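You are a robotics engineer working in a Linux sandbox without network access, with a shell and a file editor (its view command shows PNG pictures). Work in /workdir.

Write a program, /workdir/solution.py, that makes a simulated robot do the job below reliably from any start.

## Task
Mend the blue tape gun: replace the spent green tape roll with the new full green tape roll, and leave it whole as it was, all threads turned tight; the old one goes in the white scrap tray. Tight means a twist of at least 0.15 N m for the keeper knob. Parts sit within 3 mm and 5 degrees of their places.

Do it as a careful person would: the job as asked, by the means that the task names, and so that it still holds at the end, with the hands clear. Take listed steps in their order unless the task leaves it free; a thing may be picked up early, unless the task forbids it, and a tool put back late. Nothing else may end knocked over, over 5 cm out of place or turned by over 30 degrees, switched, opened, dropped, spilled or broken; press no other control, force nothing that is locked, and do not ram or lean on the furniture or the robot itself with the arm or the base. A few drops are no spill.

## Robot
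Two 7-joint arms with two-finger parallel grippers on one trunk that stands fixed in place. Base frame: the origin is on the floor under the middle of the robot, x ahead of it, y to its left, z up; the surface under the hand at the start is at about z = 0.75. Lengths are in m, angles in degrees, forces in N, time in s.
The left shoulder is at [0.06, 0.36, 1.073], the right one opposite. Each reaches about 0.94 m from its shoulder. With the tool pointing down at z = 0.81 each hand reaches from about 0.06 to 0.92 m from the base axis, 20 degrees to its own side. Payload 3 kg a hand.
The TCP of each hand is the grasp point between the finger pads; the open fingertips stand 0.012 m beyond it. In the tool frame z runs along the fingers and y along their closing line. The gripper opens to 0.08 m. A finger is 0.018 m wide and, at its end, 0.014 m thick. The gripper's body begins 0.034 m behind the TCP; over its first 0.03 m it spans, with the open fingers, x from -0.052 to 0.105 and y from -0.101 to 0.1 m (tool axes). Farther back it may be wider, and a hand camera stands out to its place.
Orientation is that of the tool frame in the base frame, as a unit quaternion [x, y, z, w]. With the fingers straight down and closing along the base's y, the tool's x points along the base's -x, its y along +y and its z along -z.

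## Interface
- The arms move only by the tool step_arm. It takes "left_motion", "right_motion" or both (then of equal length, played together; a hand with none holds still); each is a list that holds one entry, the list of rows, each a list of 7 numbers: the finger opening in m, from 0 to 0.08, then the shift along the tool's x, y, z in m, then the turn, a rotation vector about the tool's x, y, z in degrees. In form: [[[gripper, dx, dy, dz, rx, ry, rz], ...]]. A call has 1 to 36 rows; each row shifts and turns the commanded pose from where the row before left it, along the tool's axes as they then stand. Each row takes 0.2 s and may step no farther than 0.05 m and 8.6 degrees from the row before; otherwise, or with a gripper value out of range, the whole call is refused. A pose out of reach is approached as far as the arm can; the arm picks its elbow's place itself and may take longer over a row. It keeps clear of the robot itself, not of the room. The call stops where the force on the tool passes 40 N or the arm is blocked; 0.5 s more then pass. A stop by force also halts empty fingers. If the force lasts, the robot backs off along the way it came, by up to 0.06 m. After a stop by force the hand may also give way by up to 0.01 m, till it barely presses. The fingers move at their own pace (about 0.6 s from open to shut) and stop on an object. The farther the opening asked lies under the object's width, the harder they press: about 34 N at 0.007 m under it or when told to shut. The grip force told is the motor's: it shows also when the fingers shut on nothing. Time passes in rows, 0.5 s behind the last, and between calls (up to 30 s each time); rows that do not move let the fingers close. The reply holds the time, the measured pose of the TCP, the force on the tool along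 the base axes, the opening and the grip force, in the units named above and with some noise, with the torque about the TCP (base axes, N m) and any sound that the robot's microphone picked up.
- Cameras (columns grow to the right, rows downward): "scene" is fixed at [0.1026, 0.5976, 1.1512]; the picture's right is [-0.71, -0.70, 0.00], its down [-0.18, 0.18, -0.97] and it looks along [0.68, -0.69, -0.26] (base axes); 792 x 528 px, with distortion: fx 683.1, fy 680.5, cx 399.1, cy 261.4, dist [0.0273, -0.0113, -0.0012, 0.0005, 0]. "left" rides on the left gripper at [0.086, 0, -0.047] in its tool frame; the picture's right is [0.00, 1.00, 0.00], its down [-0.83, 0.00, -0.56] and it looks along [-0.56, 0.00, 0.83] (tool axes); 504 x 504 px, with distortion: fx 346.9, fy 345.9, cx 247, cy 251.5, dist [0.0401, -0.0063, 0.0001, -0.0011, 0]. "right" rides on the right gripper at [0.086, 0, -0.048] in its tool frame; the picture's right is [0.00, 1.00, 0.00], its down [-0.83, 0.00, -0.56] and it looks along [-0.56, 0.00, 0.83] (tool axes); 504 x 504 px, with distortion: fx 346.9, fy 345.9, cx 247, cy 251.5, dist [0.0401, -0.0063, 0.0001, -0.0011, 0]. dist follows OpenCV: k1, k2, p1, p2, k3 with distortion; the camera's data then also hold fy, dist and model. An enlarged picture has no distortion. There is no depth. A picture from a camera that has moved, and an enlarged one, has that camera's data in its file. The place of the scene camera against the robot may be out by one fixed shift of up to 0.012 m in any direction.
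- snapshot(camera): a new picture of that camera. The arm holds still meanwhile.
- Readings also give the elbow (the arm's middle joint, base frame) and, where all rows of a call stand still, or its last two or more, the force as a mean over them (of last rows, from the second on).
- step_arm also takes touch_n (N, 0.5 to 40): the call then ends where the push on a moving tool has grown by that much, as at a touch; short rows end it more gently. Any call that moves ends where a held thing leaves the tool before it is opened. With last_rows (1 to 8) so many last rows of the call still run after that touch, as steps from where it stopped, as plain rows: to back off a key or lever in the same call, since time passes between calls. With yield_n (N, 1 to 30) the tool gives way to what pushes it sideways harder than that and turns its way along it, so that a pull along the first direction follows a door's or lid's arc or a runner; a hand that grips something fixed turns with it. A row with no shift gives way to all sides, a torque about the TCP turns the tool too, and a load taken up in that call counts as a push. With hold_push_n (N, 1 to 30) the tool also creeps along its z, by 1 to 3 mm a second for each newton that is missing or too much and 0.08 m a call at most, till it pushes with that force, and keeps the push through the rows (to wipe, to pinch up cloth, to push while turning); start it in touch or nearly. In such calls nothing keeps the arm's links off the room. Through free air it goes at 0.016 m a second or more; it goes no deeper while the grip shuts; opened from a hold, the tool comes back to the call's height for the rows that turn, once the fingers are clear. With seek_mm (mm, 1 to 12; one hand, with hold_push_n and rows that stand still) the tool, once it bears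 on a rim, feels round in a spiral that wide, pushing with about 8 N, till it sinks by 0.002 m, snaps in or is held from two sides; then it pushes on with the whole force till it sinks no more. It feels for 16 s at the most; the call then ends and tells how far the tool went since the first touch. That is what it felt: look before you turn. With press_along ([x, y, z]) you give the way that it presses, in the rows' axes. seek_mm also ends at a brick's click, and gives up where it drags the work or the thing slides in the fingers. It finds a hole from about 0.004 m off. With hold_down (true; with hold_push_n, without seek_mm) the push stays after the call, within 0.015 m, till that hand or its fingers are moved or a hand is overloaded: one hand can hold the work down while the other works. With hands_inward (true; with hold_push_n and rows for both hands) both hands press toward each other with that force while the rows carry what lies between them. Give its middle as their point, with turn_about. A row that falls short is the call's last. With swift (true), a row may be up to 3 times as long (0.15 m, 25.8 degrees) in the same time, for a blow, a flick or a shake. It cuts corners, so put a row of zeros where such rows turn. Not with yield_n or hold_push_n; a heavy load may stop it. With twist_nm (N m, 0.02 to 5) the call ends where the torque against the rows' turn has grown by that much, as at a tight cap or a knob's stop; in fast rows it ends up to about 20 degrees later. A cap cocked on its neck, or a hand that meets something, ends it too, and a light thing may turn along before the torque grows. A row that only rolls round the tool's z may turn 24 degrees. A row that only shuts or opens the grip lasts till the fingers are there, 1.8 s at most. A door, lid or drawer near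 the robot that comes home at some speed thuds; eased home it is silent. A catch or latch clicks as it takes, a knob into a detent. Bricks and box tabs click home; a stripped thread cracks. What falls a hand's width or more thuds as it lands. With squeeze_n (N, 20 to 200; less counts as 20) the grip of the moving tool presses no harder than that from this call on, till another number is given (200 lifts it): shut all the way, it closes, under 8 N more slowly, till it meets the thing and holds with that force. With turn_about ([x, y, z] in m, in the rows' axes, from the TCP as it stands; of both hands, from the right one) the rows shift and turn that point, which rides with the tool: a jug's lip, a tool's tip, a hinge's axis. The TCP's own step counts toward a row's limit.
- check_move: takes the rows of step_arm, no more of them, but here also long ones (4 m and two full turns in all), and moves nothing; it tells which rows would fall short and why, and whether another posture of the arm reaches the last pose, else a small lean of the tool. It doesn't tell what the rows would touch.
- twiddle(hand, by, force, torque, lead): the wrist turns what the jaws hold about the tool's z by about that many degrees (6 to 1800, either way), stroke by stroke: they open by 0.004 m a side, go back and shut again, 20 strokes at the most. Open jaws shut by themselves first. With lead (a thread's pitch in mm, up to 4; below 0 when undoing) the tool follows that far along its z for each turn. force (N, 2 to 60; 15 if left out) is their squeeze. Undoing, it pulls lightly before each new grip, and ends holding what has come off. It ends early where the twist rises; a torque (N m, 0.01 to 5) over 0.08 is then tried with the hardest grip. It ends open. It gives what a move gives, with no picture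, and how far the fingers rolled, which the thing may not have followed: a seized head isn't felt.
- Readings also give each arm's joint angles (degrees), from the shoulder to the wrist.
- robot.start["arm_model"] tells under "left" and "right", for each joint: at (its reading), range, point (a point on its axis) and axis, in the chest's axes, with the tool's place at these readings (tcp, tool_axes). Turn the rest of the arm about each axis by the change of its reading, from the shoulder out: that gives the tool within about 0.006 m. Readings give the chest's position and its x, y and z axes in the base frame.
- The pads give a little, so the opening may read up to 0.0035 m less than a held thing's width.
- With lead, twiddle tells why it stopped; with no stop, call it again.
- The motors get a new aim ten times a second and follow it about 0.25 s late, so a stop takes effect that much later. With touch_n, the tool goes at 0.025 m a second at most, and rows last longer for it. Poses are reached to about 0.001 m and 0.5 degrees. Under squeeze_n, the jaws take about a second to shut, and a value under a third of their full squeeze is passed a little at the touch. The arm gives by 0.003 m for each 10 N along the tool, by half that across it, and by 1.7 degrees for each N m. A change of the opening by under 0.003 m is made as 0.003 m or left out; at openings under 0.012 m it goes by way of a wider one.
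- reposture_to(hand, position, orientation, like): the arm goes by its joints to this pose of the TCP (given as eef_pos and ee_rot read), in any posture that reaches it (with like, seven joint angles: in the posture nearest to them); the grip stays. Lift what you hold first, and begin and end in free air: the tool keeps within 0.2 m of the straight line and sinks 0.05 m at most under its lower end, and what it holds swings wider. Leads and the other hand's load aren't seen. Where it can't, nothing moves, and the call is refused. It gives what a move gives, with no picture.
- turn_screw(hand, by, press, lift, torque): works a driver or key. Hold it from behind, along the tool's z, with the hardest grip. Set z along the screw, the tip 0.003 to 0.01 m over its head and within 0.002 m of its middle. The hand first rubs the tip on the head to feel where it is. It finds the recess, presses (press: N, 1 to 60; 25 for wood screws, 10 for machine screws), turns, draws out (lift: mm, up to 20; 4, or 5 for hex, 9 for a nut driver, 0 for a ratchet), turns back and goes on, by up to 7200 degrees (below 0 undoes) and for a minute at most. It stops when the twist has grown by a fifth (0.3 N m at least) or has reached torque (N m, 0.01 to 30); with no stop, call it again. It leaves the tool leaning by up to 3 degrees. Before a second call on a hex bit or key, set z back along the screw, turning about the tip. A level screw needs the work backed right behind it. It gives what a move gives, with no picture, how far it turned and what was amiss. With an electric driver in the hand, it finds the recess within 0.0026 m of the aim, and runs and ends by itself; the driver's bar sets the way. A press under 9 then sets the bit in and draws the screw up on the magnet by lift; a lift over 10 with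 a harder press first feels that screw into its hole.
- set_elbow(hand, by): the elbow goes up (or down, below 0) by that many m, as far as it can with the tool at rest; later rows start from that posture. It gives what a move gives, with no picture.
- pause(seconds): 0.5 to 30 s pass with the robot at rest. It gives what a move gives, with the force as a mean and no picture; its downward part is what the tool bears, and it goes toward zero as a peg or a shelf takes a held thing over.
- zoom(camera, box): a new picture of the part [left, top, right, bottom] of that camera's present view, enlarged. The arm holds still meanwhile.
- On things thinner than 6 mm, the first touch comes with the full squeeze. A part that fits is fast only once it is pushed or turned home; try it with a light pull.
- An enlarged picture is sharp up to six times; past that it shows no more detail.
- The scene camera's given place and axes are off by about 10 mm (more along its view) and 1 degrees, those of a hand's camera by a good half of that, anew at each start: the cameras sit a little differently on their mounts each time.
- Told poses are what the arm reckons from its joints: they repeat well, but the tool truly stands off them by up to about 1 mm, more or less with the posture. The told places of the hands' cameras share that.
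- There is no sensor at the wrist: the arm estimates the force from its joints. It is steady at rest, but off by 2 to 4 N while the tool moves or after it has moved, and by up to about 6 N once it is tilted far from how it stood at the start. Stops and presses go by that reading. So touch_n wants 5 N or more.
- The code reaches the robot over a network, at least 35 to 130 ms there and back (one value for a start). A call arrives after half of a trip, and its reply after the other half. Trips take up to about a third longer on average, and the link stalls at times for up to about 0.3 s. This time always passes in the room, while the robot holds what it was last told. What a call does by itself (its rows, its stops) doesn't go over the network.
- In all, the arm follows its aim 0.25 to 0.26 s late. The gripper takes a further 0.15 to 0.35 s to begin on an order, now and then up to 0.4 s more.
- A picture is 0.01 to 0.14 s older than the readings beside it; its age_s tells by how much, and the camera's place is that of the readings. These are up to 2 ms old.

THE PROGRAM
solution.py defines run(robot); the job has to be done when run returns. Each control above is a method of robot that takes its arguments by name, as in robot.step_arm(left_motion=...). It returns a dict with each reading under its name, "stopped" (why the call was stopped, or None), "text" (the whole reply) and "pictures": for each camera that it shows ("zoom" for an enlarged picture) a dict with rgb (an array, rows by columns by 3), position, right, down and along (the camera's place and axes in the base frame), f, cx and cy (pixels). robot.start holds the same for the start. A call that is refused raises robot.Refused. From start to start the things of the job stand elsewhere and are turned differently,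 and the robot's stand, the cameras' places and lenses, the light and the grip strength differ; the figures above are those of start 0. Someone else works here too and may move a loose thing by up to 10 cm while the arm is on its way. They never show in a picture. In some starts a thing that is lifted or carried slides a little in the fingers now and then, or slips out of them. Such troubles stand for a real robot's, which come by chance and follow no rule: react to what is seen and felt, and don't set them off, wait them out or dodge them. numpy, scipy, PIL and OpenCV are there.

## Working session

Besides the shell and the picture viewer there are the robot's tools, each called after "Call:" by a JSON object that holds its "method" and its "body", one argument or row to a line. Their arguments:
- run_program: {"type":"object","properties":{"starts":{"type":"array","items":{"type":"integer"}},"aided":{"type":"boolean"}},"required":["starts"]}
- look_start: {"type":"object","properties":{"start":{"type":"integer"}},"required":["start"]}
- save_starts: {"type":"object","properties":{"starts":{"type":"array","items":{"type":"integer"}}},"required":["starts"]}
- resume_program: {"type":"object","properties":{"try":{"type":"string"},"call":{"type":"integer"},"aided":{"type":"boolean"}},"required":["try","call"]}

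Start 0 reads:
t: 0.0
left_eef_pos: [0.6613, 0.1981, 1.0899]
left_ee_rot: [0.0, 1.0, 0.0, 0.0]
left_contact_force: [0.0, 0.0, 0.0]
left_wrist_torque: [0.0, 0.0, 0.0]
left_finger_gap: 0.08
left_finger_force: 0.1
left_joint angles: [10.7, 12.3, 4.8, 99.7, -1.1, 68.0, 15.8]
left_elbow: [0.2041, 0.3258, 1.3639]
right_eef_pos: [0.5056, -0.1983, 1.0706]
right_ee_rot: [0.0, 1.0, 0.0, 0.0]
right_contact_force: [0.0, 0.0, 0.0]
right_wrist_torque: [0.0, 0.0, 0.0]
right_finger_gap: 0.08
right_finger_force: 0.0
right_joint angles: [12.5, -12.5, 7.1, 132.6, 1.8, 59.9, 18.6]
right_elbow: [0.0691, -0.348, 1.3991]
chest position: [-0.0001, -0.0001, 1.073]
chest axes: [[1.0, -0.0002, 0.0], [0.0002, 1.0, 0.0], [0.0, 0.0, 1.0]]
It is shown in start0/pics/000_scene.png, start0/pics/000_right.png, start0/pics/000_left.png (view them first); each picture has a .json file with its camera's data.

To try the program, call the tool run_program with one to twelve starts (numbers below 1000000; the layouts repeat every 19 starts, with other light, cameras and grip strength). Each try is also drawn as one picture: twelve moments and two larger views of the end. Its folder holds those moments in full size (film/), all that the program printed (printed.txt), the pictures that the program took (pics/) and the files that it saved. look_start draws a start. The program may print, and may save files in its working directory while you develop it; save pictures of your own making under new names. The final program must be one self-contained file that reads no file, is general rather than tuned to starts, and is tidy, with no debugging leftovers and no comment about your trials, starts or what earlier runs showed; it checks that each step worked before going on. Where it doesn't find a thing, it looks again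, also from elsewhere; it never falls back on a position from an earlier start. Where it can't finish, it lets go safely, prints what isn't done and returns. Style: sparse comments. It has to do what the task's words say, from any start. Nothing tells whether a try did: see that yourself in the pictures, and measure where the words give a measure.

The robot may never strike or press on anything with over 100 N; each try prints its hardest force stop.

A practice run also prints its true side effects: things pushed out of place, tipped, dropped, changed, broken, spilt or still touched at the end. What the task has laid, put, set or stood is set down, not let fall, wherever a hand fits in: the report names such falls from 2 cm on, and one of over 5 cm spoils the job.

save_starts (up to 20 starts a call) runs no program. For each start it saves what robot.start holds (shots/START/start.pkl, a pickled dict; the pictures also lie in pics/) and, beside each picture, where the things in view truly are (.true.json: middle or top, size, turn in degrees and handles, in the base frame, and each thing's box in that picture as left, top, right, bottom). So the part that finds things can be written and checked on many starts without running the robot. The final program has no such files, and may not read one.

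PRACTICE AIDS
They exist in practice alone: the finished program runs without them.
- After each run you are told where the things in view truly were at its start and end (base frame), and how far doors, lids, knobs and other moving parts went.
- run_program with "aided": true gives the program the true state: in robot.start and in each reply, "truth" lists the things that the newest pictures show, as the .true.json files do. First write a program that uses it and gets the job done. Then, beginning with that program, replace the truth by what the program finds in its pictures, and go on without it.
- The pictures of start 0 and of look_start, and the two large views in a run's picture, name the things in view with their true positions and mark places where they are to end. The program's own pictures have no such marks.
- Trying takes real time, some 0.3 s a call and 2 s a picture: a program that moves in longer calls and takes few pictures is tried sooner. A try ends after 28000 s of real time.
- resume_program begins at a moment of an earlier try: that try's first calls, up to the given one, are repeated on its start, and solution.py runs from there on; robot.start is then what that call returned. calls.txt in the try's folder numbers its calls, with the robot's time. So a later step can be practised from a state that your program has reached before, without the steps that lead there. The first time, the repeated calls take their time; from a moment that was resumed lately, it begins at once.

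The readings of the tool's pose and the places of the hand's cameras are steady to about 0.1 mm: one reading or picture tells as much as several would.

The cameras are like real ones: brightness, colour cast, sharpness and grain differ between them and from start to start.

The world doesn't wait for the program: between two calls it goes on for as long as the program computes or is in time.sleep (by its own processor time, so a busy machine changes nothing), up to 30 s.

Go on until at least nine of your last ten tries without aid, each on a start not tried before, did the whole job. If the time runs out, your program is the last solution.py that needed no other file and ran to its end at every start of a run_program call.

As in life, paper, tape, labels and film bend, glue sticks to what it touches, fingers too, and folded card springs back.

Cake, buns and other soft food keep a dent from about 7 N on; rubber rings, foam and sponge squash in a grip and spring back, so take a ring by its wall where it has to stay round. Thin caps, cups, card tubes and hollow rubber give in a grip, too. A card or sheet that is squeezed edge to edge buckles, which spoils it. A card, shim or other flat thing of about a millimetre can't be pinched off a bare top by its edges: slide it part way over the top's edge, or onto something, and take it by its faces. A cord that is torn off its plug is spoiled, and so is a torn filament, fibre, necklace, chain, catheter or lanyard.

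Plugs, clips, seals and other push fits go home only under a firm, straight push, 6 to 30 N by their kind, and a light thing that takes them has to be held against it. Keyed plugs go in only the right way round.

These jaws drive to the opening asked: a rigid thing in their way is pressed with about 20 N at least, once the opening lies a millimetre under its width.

```bash
cd /workdir && ls -laR . | head -50 && cat start0/pics/*.json; nproc; free -g; python3 -c "import cv2, scipy, numpy; print(cv2.__version__, scipy.__version__, numpy.__version__)"; pip list 2>/dev/null
```

```text
.:
total 16
drwxr-xr-x  4 agent agent 4096 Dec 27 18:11 .
drwxr-xr-x 22 root  root  4096 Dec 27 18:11 ..
drwxr-xr-x  2 agent agent 4096 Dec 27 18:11 pics
drwxr-xr-x  3 agent agent 4096 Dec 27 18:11 start0

./pics:
total 8
drwxr-xr-x 2 agent agent 4096 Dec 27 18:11 .
drwxr-xr-x 4 agent agent 4096 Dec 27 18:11 ..

./start0:
total 12
drwxr-xr-x 3 agent agent 4096 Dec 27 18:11 .
drwxr-xr-x 4 agent agent 4096 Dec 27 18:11 ..
drwxr-xr-x 2 agent agent 4096 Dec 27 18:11 pics

./start0/pics:
total 1168
drwxr-xr-x 2 agent agent   4096 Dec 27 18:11 .
drwxr-xr-x 3 agent agent   4096 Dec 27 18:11 ..
-rw-r--r-- 1 agent agent    275 Jan  1  1970 000_left.json
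-rw-r--r-- 1 agent agent 359206 Jan  1  1970 000_left.png
-rw-r--r-- 1 agent agent    273 Jan  1  1970 000_right.json
-rw-r--r-- 1 agent agent 306729 Jan  1  1970 000_right.png
-rw-r--r-- 1 agent agent    277 Jan  1  1970 000_scene.json
-rw-r--r-- 1 agent agent 507363 Jan  1  1970 000_scene.png
{"position": [0.5755, 0.1981, 1.1362], "right": [-0.0001, 1.0, 0.0004], "down": [0.8268, -0.0001, 0.5625], "along": [0.5625, 0.0003, -0.8268], "f": 346.9, "cx": 247.0, "cy": 251.5, "fy": 345.9, "dist": [0.0401, -0.0063, 0.0001, -0.0011, 0], "model": "radial", "age_s": 0.121}{"position": [0.4198, -0.1992, 1.1185], "right": [0.0001, 1.0, 0.0001], "down": [0.8268, -0.0001, 0.5625], "along": [0.5625, -0.0, -0.8268], "f": 346.9, "cx": 247.0, "cy": 251.5, "fy": 345.9, "dist": [0.0401, -0.0063, 0.0001, -0.0011, 0], "model": "radial", "age_s": 0.116}{"position": [0.1026, 0.5976, 1.1512], "right": [-0.7102, -0.704, 0.0], "down": [-0.1813, 0.1829, -0.9663], "along": [0.6803, -0.6862, -0.2576], "f": 683.1, "cx": 399.1, "cy": 261.4, "fy": 680.5, "dist": [0.0273, -0.0113, -0.0012, 0.0005, 0], "model": "radial", "age_s": 0.121}2
               total        used        free      shared  buff/cache   available
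Mem:               3           0           3           0           0           3
Swap:              0           0           0
4.12.0 1.16.1 2.3.5
```

View /workdir/start0/pics/000_scene.png

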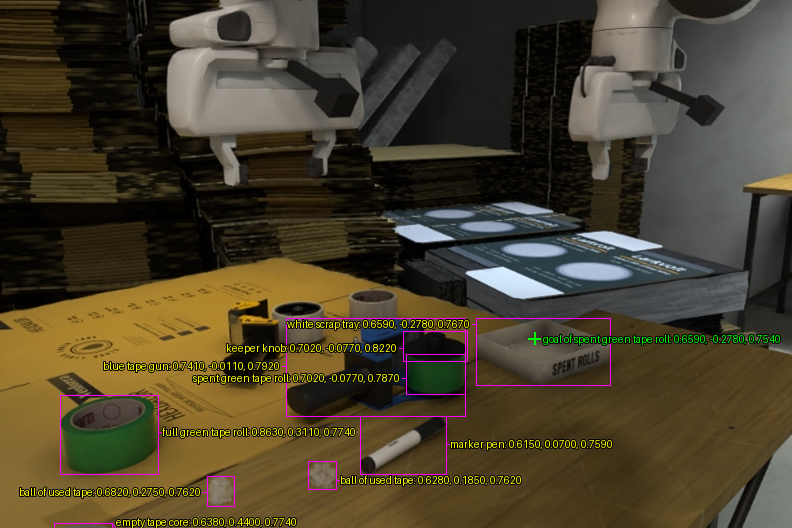

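View /workdir/start0/pics/000_left.png

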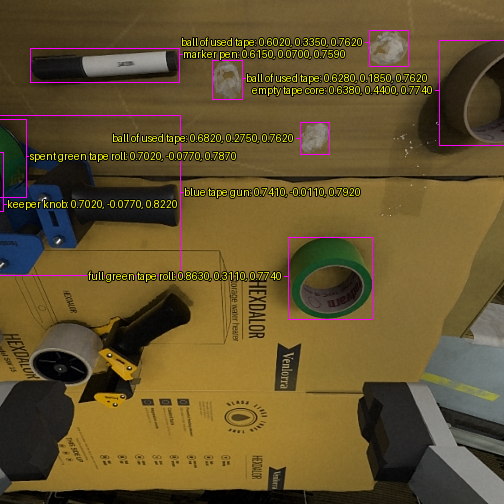

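View /workdir/start0/pics/000_right.png

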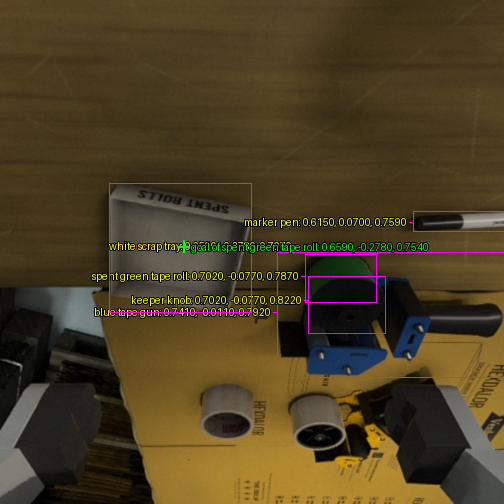

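Call:
{"method": "save_starts", "body": {
  "starts": [0,1,2,3,4,5,6,7,8,9,10,11,12,13,14,15,16,17,18]
}}

```text
shots/0: start.pkl, pics/000_scene.true.json, pics/000_right.true.json, pics/000_left.true.json
shots/1: start.pkl, pics/000_scene.true.json, pics/000_right.true.json, pics/000_left.true.json
shots/2: start.pkl, pics/000_scene.true.json, pics/000_right.true.json, pics/000_left.true.json
shots/3: start.pkl, pics/000_scene.true.json, pics/000_right.true.json, pics/000_left.true.json
shots/4: start.pkl, pics/000_scene.true.json, pics/000_right.true.json, pics/000_left.true.json
shots/5: start.pkl, pics/000_scene.true.json, pics/000_right.true.json, pics/000_left.true.json
shots/6: start.pkl, pics/000_scene.true.json, pics/000_right.true.json, pics/000_left.true.json
shots/7: start.pkl, pics/000_scene.true.json, pics/000_right.true.json, pics/000_left.true.json
shots/8: start.pkl, pics/000_scene.true.json, pics/000_right.true.json, pics/000_left.true.json
shots/9: start.pkl, pics/000_scene.true.json, pics/000_right.true.json, pics/000_left.true.json
shots/10: start.pkl, pics/000_scene.true.json, pics/000_right.true.json, pics/000_left.true.json
shots/11: start.pkl, pics/000_scene.true.json, pics/000_right.true.json, pics/000_left.true.json
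shots/12: start.pkl, pics/000_scene.true.json, pics/000_right.true.json, pics/000_left.true.json
shots/13: start.pkl, pics/000_scene.true.json, pics/000_right.true.json, pics/000_left.true.json
shots/14: start.pkl, pics/000_scene.true.json, pics/000_right.true.json, pics/000_left.true.json
shots/15: start.pkl, pics/000_scene.true.json, pics/000_right.true.json, pics/000_left.true.json
shots/16: start.pkl, pics/000_scene.true.json, pics/000_right.true.json, pics/000_left.true.json
shots/17: start.pkl, pics/000_scene.true.json, pics/000_right.true.json, pics/000_left.true.json
shots/18: start.pkl, pics/000_scene.true.json, pics/000_right.true.json, pics/000_left.true.json
```

```bash
cd /workdir && ls -R shots/0; cat shots/0/pics/000_scene.true.json; echo; python3 -c "
import pickle
d=pickle.load(open('shots/0/start.pkl','rb'))
for k,v in d.items():
    if k=='pictures':
        for c,p in v.items(): print(c,{a:(b if a!='rgb' else b.shape) for a,b in p.items()})
    else: print(k,':',v)
"
```

```text
shots/0:
pics
start.pkl

shots/0/pics:
000_left.json
000_left.png
000_left.true.json
000_right.json
000_right.png
000_right.true.json
000_scene.json
000_scene.png
000_scene.true.json
{"time_s": 0.0, "things": [{"name": "blue tape gun", "centre": [0.741, -0.011, 0.792], "size": [0.275, 0.162, 0.084], "yaw": -91.0, "tilt": 0, "foot_top_z": [0.75, 0.834], "box": [286, 318, 465, 416]}, {"name": "full green tape roll", "centre": [0.863, 0.311, 0.774], "size": [0.101, 0.101, 0.048], "yaw": 111.0, "tilt": 0, "foot_top_z": [0.75, 0.798], "box": [60, 395, 158, 474]}, {"name": "keeper knob", "centre": [0.702, -0.077, 0.822], "size": [0.088, 0.088, 0.021], "yaw": -91.0, "tilt": 0, "foot_top_z": [0.812, 0.833], "box": [403, 331, 467, 361]}, {"name": "spent green tape roll", "centre": [0.702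, -0.077, 0.787], "size": [0.083, 0.083, 0.048], "yaw": -91.0, "tilt": 0, "foot_top_z": [0.763, 0.811], "box": [406, 354, 465, 394]}, {"name": "white scrap tray", "top": [0.659, -0.278, 0.754], "size": [0.14, 0.13], "yaw": -101.0}, {"name": "ball of used tape", "centre": [0.628, 0.185, 0.762], "size": [0.034, 0.028, 0.024], "yaw": 10.0, "tilt": 0, "foot_top_z": [0.75, 0.774], "box": [308, 461, 336, 489]}, {"name": "ball of used tape", "centre": [0.682, 0.275, 0.762], "size": [0.034, 0.028, 0.024], "yaw": -40.0, "tilt": 0, "foot_top_z": [0.75, 0.774], "box": [207, 476, 234, 506]}, {"name": "white scrap tray", "centre": [0.659, -0.278, 0.767], "size": [0.15, 0.14, 0.035], "yaw": -101.0, "tilt": 0, "foot_top_z": [0.75, 0.785], "box": [476, 318, 610, 385]}, {"name": "marker pen", "centre": [0.615, 0.07, 0.759], "size": [0.135, 0.02, 0.018], "yaw": -86.0, "tilt": 0, "foot_top_z": [0.75, 0.768], "box": [360, 416, 446, 474]}, {"name": "ball of used tape", "centre": [0.602, 0.335, 0.762], "size": [0.034, 0.028, 0.024], "yaw": -90.0, "tilt": 0, "foot_top_z": [0.75, 0.774]}, {"name": "empty tape core", "centre": [0.638, 0.44, 0.774], "size": [0.083, 0.083, 0.048], "yaw": -50.0, "tilt": 0, "foot_top_z": [0.75, 0.798], "box": [54, 523, 112, 530]}]}
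stopped : None
text : t: 0.0
left_eef_pos: [0.6613, 0.1981, 1.0899]
left_ee_rot: [0.0, 1.0, 0.0, 0.0]
left_contact_force: [0.0, 0.0, 0.0]
left_wrist_torque: [0.0, 0.0, 0.0]
left_finger_gap: 0.08
left_finger_force: 0.1
left_joint angles: [10.7, 12.3, 4.8, 99.7, -1.1, 68.0, 15.8]
left_elbow: [0.2041, 0.3258, 1.3639]
right_eef_pos: [0.5056, -0.1983, 1.0706]
right_ee_rot: [0.0, 1.0, 0.0, 0.0]
right_contact_force: [0.0, 0.0, 0.0]
right_wrist_torque: [0.0, 0.0, 0.0]
right_finger_gap: 0.08
right_finger_force: 0.0
right_joint angles: [12.5, -12.5, 7.1, 132.6, 1.8, 59.9, 18.6]
right_elbow: [0.0691, -0.348, 1.3991]
chest position: [-0.0001, -0.0001, 1.073]
chest axes: [[1.0, -0.0002, 0.0], [0.0002, 1.0, 0.0], [0.0, 0.0, 1.0]]
t : 0.0
left_eef_pos : [0.6613, 0.1981, 1.0899]
left_ee_rot : [0.0, 1.0, 0.0, 0.0]
left_contact_force : [0.0, 0.0, 0.0]
left_wrist_torque : [0.0, 0.0, 0.0]
left_finger_gap : 0.08
left_finger_force : 0.1
left_joint angles : [10.7, 12.3, 4.8, 99.7, -1.1, 68.0, 15.8]
left_elbow : [0.2041, 0.3258, 1.3639]
right_eef_pos : [0.5056, -0.1983, 1.0706]
right_ee_rot : [0.0, 1.0, 0.0, 0.0]
right_contact_force : [0.0, 0.0, 0.0]
right_wrist_torque : [0.0, 0.0, 0.0]
right_finger_gap : 0.08
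right_finger_force : 0.0
right_joint angles : [12.5, -12.5, 7.1, 132.6, 1.8, 59.9, 18.6]
right_elbow : [0.0691, -0.348, 1.3991]
chest position : [-0.0001, -0.0001, 1.073]
chest axes : [[1.0, -0.0002, 0.0], [0.0002, 1.0, 0.0], [0.0, 0.0, 1.0]]
scene {'position': array([0.1026, 0.5976, 1.1512]), 'right': array([-0.7102, -0.704 ,  0.    ]), 'down': array([-0.1813,  0.1829, -0.9663]), 'along': array([ 0.6803, -0.6862, -0.2576]), 'f': 683.1, 'cx': 399.1, 'cy': 261.4, 'fy': 680.5, 'dist': array([ 0.0273, -0.0113, -0.0012,  0.0005,  0.    ]), 'model': 'radial', 'age_s': 0.121, 'rgb': (528, 792, 3)}
right {'position': array([ 0.4198, -0.1992,  1.1185]), 'right': array([1.e-04, 1.e+00, 1.e-04]), 'down': array([ 8.268e-01, -1.000e-04,  5.625e-01]), 'along': array([ 0.5625, -0.    , -0.8268]), 'f': 346.9, 'cx': 247.0, 'cy': 251.5, 'fy': 345.9, 'dist': array([ 0.0401, -0.0063,  0.0001, -0.0011,  0.    ]), 'model': 'radial', 'age_s': 0.116, 'rgb': (504, 504, 3)}
left {'position': array([0.5755, 0.1981, 1.1362]), 'right': array([-1.e-04,  1.e+00,  4.e-04]), 'down': array([ 8.268e-01, -1.000e-04,  5.625e-01]), 'along': array([ 5.625e-01,  3.000e-04, -8.268e-01]), 'f': 346.9, 'cx': 247.0, 'cy': 251.5, 'fy': 345.9, 'dist': array([ 0.0401, -0.0063,  0.0001, -0.0011,  0.    ]), 'model': 'radial', 'age_s': 0.121, 'rgb': (504, 504, 3)}
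arm_model : {'left': {'at': [10.7, 12.32, 4.8, 99.74, -1.09, 68.02, 15.78], 'range': [[-164.0, 164.0], [-99.0, 99.0], [-164.0, 164.0], [6.0, 174.0], [-164.0, 164.0], [-33.0, 179.0], [-209.0, 119.0]], 'point': [[0.06, 0.36, 0.0], [0.06, 0.36, 0.0], [0.1262, 0.3475, 0.3087], [0.2039, 0.3258, 0.2912], [0.5766, 0.222, 0.2238], [0.5766, 0.222, 0.2238], [0.6613, 0.198, 0.1167]], 'axis': [[0.0, 0.0, -1.0], [0.1856, 0.9826, 0.0], [-0.2096, 0.0396, -0.977], [0.2653, 0.964, -0.0178], [-0.8921, 0.2524, 0.3748], [0.2721, 0.9623, -0.0002], [0.0005, 0.0001, 1.0]], 'slides': [False, False, False, False, False, False, False], 'tcp': [0.6612, 0.198, 0.0167], 'tool_axes': [[-1.0, 0.0001, 0.0005], [0.0001, 1.0, -0.0001], [-0.0005, -0.0001, -1.0]]}, 'right': {'at': [12.53, -12.48, 7.1, 132.56, 1.77, 59.87, 18.57], 'range': [[-164.0, 164.0], [-99.0, 99.0], [-164.0, 164.0], [6.0, 174.0], [-164.0, 164.0], [-33.0, 179.0], [-209.0, 119.0]], 'point': [[0.06, -0.36, 0.0], [0.06, -0.36, 0.0], [-0.0067, -0.3748, 0.3085], [0.0692, -0.3475, 0.3262], [0.4223, -0.2262, 0.2046], [0.4223, -0.2262, 0.2046], [0.5057, -0.1982, 0.0975]], 'axis': [[0.0, 0.0, 1.0], [-0.2169, 0.9762, 0.0], [-0.2109, -0.0469, 0.9764], [-0.3331, 0.9425, -0.0267], [0.8196, 0.2754, -0.5025], [-0.3185, 0.9479, -0.0001], [-0.0005, -0.0002, -1.0]], 'slides': [False, False, False, False, False, False, False], 'tcp': [0.5057, -0.1982, -0.0025], 'tool_axes': [[-1.0, 0.0, 0.0005], [0.0, 1.0, -0.0002], [-0.0005, -0.0002, -1.0]]}}
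```

```bash
cd /workdir && mkdir -p tools view && cat > tools/sheet.py <<'E'
import pickle, numpy as np, cv2, json, glob
rows=[]
for s in range(19):
    d=pickle.load(open(f'shots/{s}/start.pkl','rb'))
    th={}
    for c in ('scene','left','right'):
        for t in json.load(open(f'shots/{s}/pics/000_{c}.true.json'))['things']:
            if 'centre' in t: th.setdefault(t['name'],t)
    print(s, 'L',d['left_eef_pos'],'R',d['right_eef_pos'], 'scene',d['pictures']['scene']['position'], d['chest position'])
    for n,t in th.items():
        print('     ',n,t['centre'],t['size'],t['yaw'],t['foot_top_z'])
    p=d['pictures']
    ims=[p['scene']['rgb'],cv2.resize(p['left']['rgb'],(528,528)),cv2.resize(p['right']['rgb'],(528,528))]
    im=np.hstack([ims[0],ims[2],ims[1]]).copy()
    cv2.putText(im,str(s),(10,40),0,1.2,(255,0,0),3)
    rows.append(im)
for k in range(0,19,3):
    cv2.imwrite(f'view/sheet{k//3}.png',np.vstack(rows[k:k+3])[:,:,::-1])
E
python3 tools/sheet.py
```

```text
0 L [0.6613, 0.1981, 1.0899] R [0.5056, -0.1983, 1.0706] scene [0.1026 0.5976 1.1512] [-0.0001, -0.0001, 1.073]
      blue tape gun [0.741, -0.011, 0.792] [0.275, 0.162, 0.084] -91.0 [0.75, 0.834]
      full green tape roll [0.863, 0.311, 0.774] [0.101, 0.101, 0.048] 111.0 [0.75, 0.798]
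      keeper knob [0.702, -0.077, 0.822] [0.088, 0.088, 0.021] -91.0 [0.812, 0.833]
      spent green tape roll [0.702, -0.077, 0.787] [0.083, 0.083, 0.048] -91.0 [0.763, 0.811]
      ball of used tape [0.628, 0.185, 0.762] [0.034, 0.028, 0.024] 10.0 [0.75, 0.774]
      white scrap tray [0.659, -0.278, 0.767] [0.15, 0.14, 0.035] -101.0 [0.75, 0.785]
      marker pen [0.615, 0.07, 0.759] [0.135, 0.02, 0.018] -86.0 [0.75, 0.768]
      empty tape core [0.638, 0.44, 0.774] [0.083, 0.083, 0.048] -50.0 [0.75, 0.798]
1 L [0.5854, 0.1791, 1.015] R [0.4794, -0.3272, 1.0656] scene [ 1.5443 -0.5885  1.5807] [0.0001, 0.0, 1.0729]
      blue tape gun [0.793, -0.078, 0.792] [0.275, 0.162, 0.084] -84.0 [0.75, 0.834]
      full green tape roll [0.898, 0.238, 0.774] [0.101, 0.101, 0.048] -100.0 [0.75, 0.798]
      keeper knob [0.762, -0.149, 0.822] [0.088, 0.088, 0.021] -84.0 [0.812, 0.833]
      spent green tape roll [0.762, -0.149, 0.787] [0.083, 0.083, 0.048] -84.0 [0.763, 0.811]
      ball of used tape [0.678, 0.135, 0.762] [0.034, 0.028, 0.024] 10.0 [0.75, 0.774]
      marker pen [0.665, 0.02, 0.759] [0.135, 0.02, 0.018] -86.0 [0.75, 0.768]
      empty tape core [0.688, 0.39, 0.774] [0.083, 0.083, 0.048] -50.0 [0.75, 0.798]
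      white scrap tray [0.714, -0.323, 0.767] [0.15, 0.14, 0.035] -98.0 [0.75, 0.785]
2 L [0.543, 0.1272, 1.0686] R [0.5796, -0.3352, 1.0814] scene [1.1311 0.1548 1.495 ] [0.0, -0.0001, 1.0729]
      blue tape gun [0.638, -0.027, 0.792] [0.275, 0.162, 0.084] -89.0 [0.75, 0.834]
      full green tape roll [0.677, 0.27, 0.774] [0.101, 0.101, 0.048] -85.0 [0.75, 0.798]
      keeper knob [0.601, -0.095, 0.822] [0.088, 0.088, 0.021] -89.0 [0.812, 0.833]
      spent green tape roll [0.601, -0.095, 0.787] [0.083, 0.083, 0.048] -89.0 [0.763, 0.811]
      ball of used tape [0.528, 0.185, 0.762] [0.034, 0.028, 0.024] 10.0 [0.75, 0.774]
      marker pen [0.515, 0.07, 0.759] [0.135, 0.02, 0.018] -86.0 [0.75, 0.768]
      white scrap tray [0.555, -0.298, 0.767] [0.15, 0.14, 0.035] -69.0 [0.75, 0.785]Traceback (most recent call last):
  File "/workdir/tools/sheet.py", line 11, in <module>
    print('     ',n,t['centre'],t['size'],t['yaw'],t['foot_top_z'])
                                ~^^^^^^^^
KeyError: 'size'
```

```bash
cd /workdir && sed -i "s/print('     ',n,t\['centre'\],t\['size'\],t\['yaw'\],t\['foot_top_z'\])/print('     ',n,t['centre'],t.get('size'),t.get('yaw')) if 'ball' not in n and 'pen' not in n else 0/" tools/sheet.py && python3 tools/sheet.py
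```

```text
0 L [0.6613, 0.1981, 1.0899] R [0.5056, -0.1983, 1.0706] scene [0.1026 0.5976 1.1512] [-0.0001, -0.0001, 1.073]
      blue tape gun [0.741, -0.011, 0.792] [0.275, 0.162, 0.084] -91.0
      full green tape roll [0.863, 0.311, 0.774] [0.101, 0.101, 0.048] 111.0
      keeper knob [0.702, -0.077, 0.822] [0.088, 0.088, 0.021] -91.0
      white scrap tray [0.659, -0.278, 0.767] [0.15, 0.14, 0.035] -101.0
      empty tape core [0.638, 0.44, 0.774] [0.083, 0.083, 0.048] -50.0
1 L [0.5854, 0.1791, 1.015] R [0.4794, -0.3272, 1.0656] scene [ 1.5443 -0.5885  1.5807] [0.0001, 0.0, 1.0729]
      blue tape gun [0.793, -0.078, 0.792] [0.275, 0.162, 0.084] -84.0
      full green tape roll [0.898, 0.238, 0.774] [0.101, 0.101, 0.048] -100.0
      keeper knob [0.762, -0.149, 0.822] [0.088, 0.088, 0.021] -84.0
      empty tape core [0.688, 0.39, 0.774] [0.083, 0.083, 0.048] -50.0
      white scrap tray [0.714, -0.323, 0.767] [0.15, 0.14, 0.035] -98.0
2 L [0.543, 0.1272, 1.0686] R [0.5796, -0.3352, 1.0814] scene [1.1311 0.1548 1.495 ] [0.0, -0.0001, 1.0729]
      blue tape gun [0.638, -0.027, 0.792] [0.275, 0.162, 0.084] -89.0
      full green tape roll [0.677, 0.27, 0.774] [0.101, 0.101, 0.048] -85.0
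      keeper knob [0.601, -0.095, 0.822] [0.088, 0.088, 0.021] -89.0
      white scrap tray [0.555, -0.298, 0.767] [0.15, 0.14, 0.035] -69.0
      tape [0.845, -0.238, 0.774] None None
      empty tape core [0.538, 0.44, 0.774] [0.083, 0.083, 0.048] -50.0
3 L [0.577, 0.1862, 1.0677] R [0.4477, -0.2971, 1.1184] scene [1.2202 0.0692 1.5454] [-0.0001, -0.0, 1.073]
      blue tape gun [0.686, -0.08, 0.792] [0.275, 0.162, 0.084] -91.0
      full green tape roll [0.75, 0.281, 0.774] [0.101, 0.101, 0.048] -75.0
      keeper knob [0.647, -0.146, 0.822] [0.088, 0.088, 0.021] -91.0
      empty tape core [0.588, 0.39, 0.774] [0.083, 0.083, 0.048] -50.0
      white scrap tray [0.622, -0.357, 0.767] [0.15, 0.14, 0.035] -115.0
4 L [0.6305, 0.2231, 1.0527] R [0.5714, -0.1985, 1.0995] scene [1.2033 0.2949 1.4346] [-0.0, 0.0, 1.0732]
      blue tape gun [0.7, 0.057, 0.792] [0.275, 0.162, 0.084] -89.0
      full green tape roll [0.778, 0.301, 0.774] [0.101, 0.101, 0.048] 22.0
      keeper knob [0.664, -0.011, 0.822] [0.088, 0.088, 0.021] -89.0
      white scrap tray [0.583, -0.268, 0.767] [0.15, 0.14, 0.035] -73.0
      empty tape core [0.588, 0.44, 0.774] [0.083, 0.083, 0.048] -50.0
      tape gun [0.931, 0.029, 0.78] [0.225, 0.13, 0.06] -48.0
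5 L [0.5208, 0.2352, 1.0651] R [0.6149, -0.276, 1.0786] scene [ 0.146  -0.5921  1.37  ] [0.0, -0.0, 1.073]
      blue tape gun [0.654, 0.039, 0.792] [0.275, 0.162, 0.084] -90.0
      full green tape roll [0.715, 0.376, 0.774] [0.101, 0.101, 0.048] 27.0
      keeper knob [0.616, -0.029, 0.822] [0.088, 0.088, 0.021] -90.0
      white scrap tray [0.529, -0.249, 0.767] [0.15, 0.14, 0.035] -72.0
      empty tape core [0.538, 0.49, 0.774] [0.083, 0.083, 0.048] -50.0
      tape [0.845, -0.188, 0.774] None None
6 L [0.5169, 0.0189, 1.0176] R [0.4996, -0.3469, 1.0974] scene [1.1119 0.1421 1.5668] [0.0001, 0.0, 1.073]
      blue tape gun [0.66, -0.178, 0.792] [0.275, 0.162, 0.084] -90.0
      full green tape roll [0.753, 0.175, 0.774] [0.101, 0.101, 0.048] 50.0
      keeper knob [0.622, -0.246, 0.822] [0.088, 0.088, 0.021] -90.0
      white scrap tray [0.572, -0.461, 0.767] [0.15, 0.14, 0.035] -111.0
      empty tape core [0.538, 0.29, 0.774] [0.083, 0.083, 0.048] -50.0
7 L [0.6285, 0.1531, 1.0935] R [0.4914, -0.4164, 1.0861] scene [ 0.5701 -1.0744  1.6461] [-0.0001, -0.0002, 1.073]
      blue tape gun [0.655, -0.132, 0.792] [0.275, 0.162, 0.084] -89.0
      full green tape roll [0.762, 0.247, 0.774] [0.101, 0.101, 0.048] 145.0
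      keeper knob [0.618, -0.2, 0.822] [0.088, 0.088, 0.021] -89.0
      white scrap tray [0.566, -0.391, 0.767] [0.15, 0.14, 0.035] -75.0
      empty tape core [0.538, 0.34, 0.774] [0.083, 0.083, 0.048] -50.0
8 L [0.5616, 0.126, 1.1192] R [0.4665, -0.2677, 1.1102] scene [1.0496 0.4854 1.3973] [0.0, 0.0, 1.073]
      blue tape gun [0.703, -0.039, 0.792] [0.275, 0.162, 0.084] -88.0
      full green tape roll [0.733, 0.27, 0.774] [0.101, 0.101, 0.048] -7.0
      keeper knob [0.667, -0.107, 0.822] [0.088, 0.088, 0.021] -88.0
      white scrap tray [0.582, -0.308, 0.767] [0.15, 0.14, 0.035] -113.0
9 L [0.5619, 0.1438, 1.0551] R [0.5415, -0.3526, 1.0778] scene [0.9324 0.4243 1.5674] [0.0002, 0.0001, 1.0731]
      blue tape gun [0.8, -0.116, 0.792] [0.275, 0.162, 0.084] -94.0
      full green tape roll [0.857, 0.193, 0.774] [0.101, 0.101, 0.048] -118.0
      keeper knob [0.758, -0.181, 0.822] [0.088, 0.088, 0.021] -94.0
      empty tape core [0.688, 0.34, 0.774] [0.083, 0.083, 0.048] -50.0
      white scrap tray [0.731, -0.406, 0.767] [0.15, 0.14, 0.035] -83.0
10 L [0.594, 0.2167, 1.0224] R [0.5517, -0.277, 1.1113] scene [ 1.1641 -0.3913  1.433 ] [0.0, 0.0001, 1.0729]
      blue tape gun [0.706, -0.043, 0.792] [0.275, 0.162, 0.084] -89.0
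      full green tape roll [0.799, 0.297, 0.774] [0.101, 0.101, 0.048] -135.0
      keeper knob [0.669, -0.111, 0.822] [0.088, 0.088, 0.021] -89.0
      empty tape core [0.588, 0.39, 0.774] [0.083, 0.083, 0.048] -50.0
      white scrap tray [0.586, -0.293, 0.767] [0.15, 0.14, 0.035] -94.0
11 L [0.5476, 0.1148, 1.0242] R [0.4108, -0.3112, 1.0959] scene [1.1124 0.419  1.4144] [-0.0001, 0.0, 1.073]
      blue tape gun [0.747, -0.094, 0.792] [0.275, 0.162, 0.084] -91.0
      full green tape roll [0.827, 0.178, 0.774] [0.101, 0.101, 0.048] -16.0
      keeper knob [0.708, -0.161, 0.822] [0.088, 0.088, 0.021] -91.0
      empty tape core [0.638, 0.34, 0.774] [0.083, 0.083, 0.048] -50.0
12 L [0.5497, 0.2367, 1.0406] R [0.6288, -0.2849, 1.0944] scene [1.4137 0.3605 1.7799] [-0.0, 0.0, 1.0729]
      blue tape gun [0.744, 0.001, 0.792] [0.275, 0.162, 0.084] -89.0
      full green tape roll [0.848, 0.288, 0.774] [0.101, 0.101, 0.048] 18.0
      keeper knob [0.707, -0.067, 0.822] [0.088, 0.088, 0.021] -89.0
      white scrap tray [0.643, -0.31, 0.767] [0.15, 0.14, 0.035] -86.0
      empty tape core [0.638, 0.44, 0.774] [0.083, 0.083, 0.048] -50.0
13 L [0.6364, 0.2832, 1.0598] R [0.4781, -0.2798, 1.0219] scene [1.08   0.4878 1.3985] [0.0001, -0.0001, 1.073]
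      blue tape gun [0.639, -0.021, 0.792] [0.275, 0.162, 0.084] -95.0
      full green tape roll [0.715, 0.317, 0.774] [0.101, 0.101, 0.048] 58.0
      keeper knob [0.595, -0.086, 0.822] [0.088, 0.088, 0.021] -95.0
      white scrap tray [0.535, -0.281, 0.767] [0.15, 0.14, 0.035] -65.0
      empty tape core [0.538, 0.44, 0.774] [0.083, 0.083, 0.048] -50.0
      tape gun [0.881, 0.029, 0.78] [0.225, 0.13, 0.06] -48.0
      tape [0.843, -0.226, 0.774] None None
14 L [0.531, 0.11, 1.0779] R [0.525, -0.3355, 1.1108] scene [ 1.3048 -0.0272  1.3772] [-0.0002, -0.0001, 1.073]
      blue tape gun [0.658, -0.141, 0.792] [0.275, 0.162, 0.084] -90.0
      full green tape roll [0.738, 0.228, 0.774] [0.101, 0.101, 0.048] 136.0
      keeper knob [0.619, -0.209, 0.822] [0.088, 0.088, 0.021] -90.0
      white scrap tray [0.568, -0.386, 0.767] [0.15, 0.14, 0.035] -100.0
      empty tape core [0.538, 0.34, 0.774] [0.083, 0.083, 0.048] -50.0
15 L [0.6129, 0.1152, 1.0585] R [0.5093, -0.3605, 1.0698] scene [0.4677 0.6207 1.3267] [-0.0001, 0.0001, 1.073]
      blue tape gun [0.664, -0.059, 0.792] [0.275, 0.162, 0.084] -90.0
      full green tape roll [0.726, 0.179, 0.774] [0.101, 0.101, 0.048] -84.0
      keeper knob [0.626, -0.126, 0.822] [0.088, 0.088, 0.021] -90.0
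      white scrap tray [0.529, -0.327, 0.767] [0.15, 0.14, 0.035] -120.0
      tape gun [0.881, -0.021, 0.78] [0.225, 0.13, 0.06] -48.0
      tape [0.87, -0.097, 0.781] None None
16 L [0.6009, 0.0193, 1.0773] R [0.4363, -0.4362, 1.058] scene [1.1082 0.4385 1.1324] [0.0, 0.0001, 1.0731]
      blue tape gun [0.651, -0.186, 0.792] [0.275, 0.162, 0.084] -85.0
      full green tape roll [0.774, 0.111, 0.774] [0.101, 0.101, 0.048] -158.0
      keeper knob [0.62, -0.257, 0.822] [0.088, 0.088, 0.021] -85.0
      white scrap tray [0.542, -0.458, 0.767] [0.15, 0.14, 0.035] -73.0
      empty tape core [0.538, 0.29, 0.774] [0.083, 0.083, 0.048] -50.0
      tape gun [0.881, -0.121, 0.78] [0.225, 0.13, 0.06] -48.0
17 L [0.5702, 0.1837, 1.0821] R [0.5718, -0.2178, 1.0226] scene [1.2861 0.1901 1.364 ] [-0.0001, -0.0002, 1.0731]
      blue tape gun [0.638, 0.0, 0.792] [0.275, 0.162, 0.084] -94.0
      full green tape roll [0.768, 0.278, 0.774] [0.101, 0.101, 0.048] -52.0
      keeper knob [0.595, -0.065, 0.822] [0.088, 0.088, 0.021] -94.0
      white scrap tray [0.626, -0.272, 0.767] [0.15, 0.14, 0.035] -94.0
      tape [0.843, -0.226, 0.774] None None
18 L [0.5114, 0.1778, 1.0926] R [0.6014, -0.3239, 1.0279] scene [1.2727 0.3021 1.374 ] [0.0002, 0.0001, 1.0727]
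      blue tape gun [0.636, 0.003, 0.792] [0.275, 0.162, 0.084] -87.0
      full green tape roll [0.743, 0.407, 0.774] [0.101, 0.101, 0.048] -65.0
      keeper knob [0.601, -0.066, 0.822] [0.088, 0.088, 0.021] -87.0
      white scrap tray [0.528, -0.251, 0.767] [0.15, 0.14, 0.035] -67.0
      tape [0.851, -0.199, 0.774] None None
```

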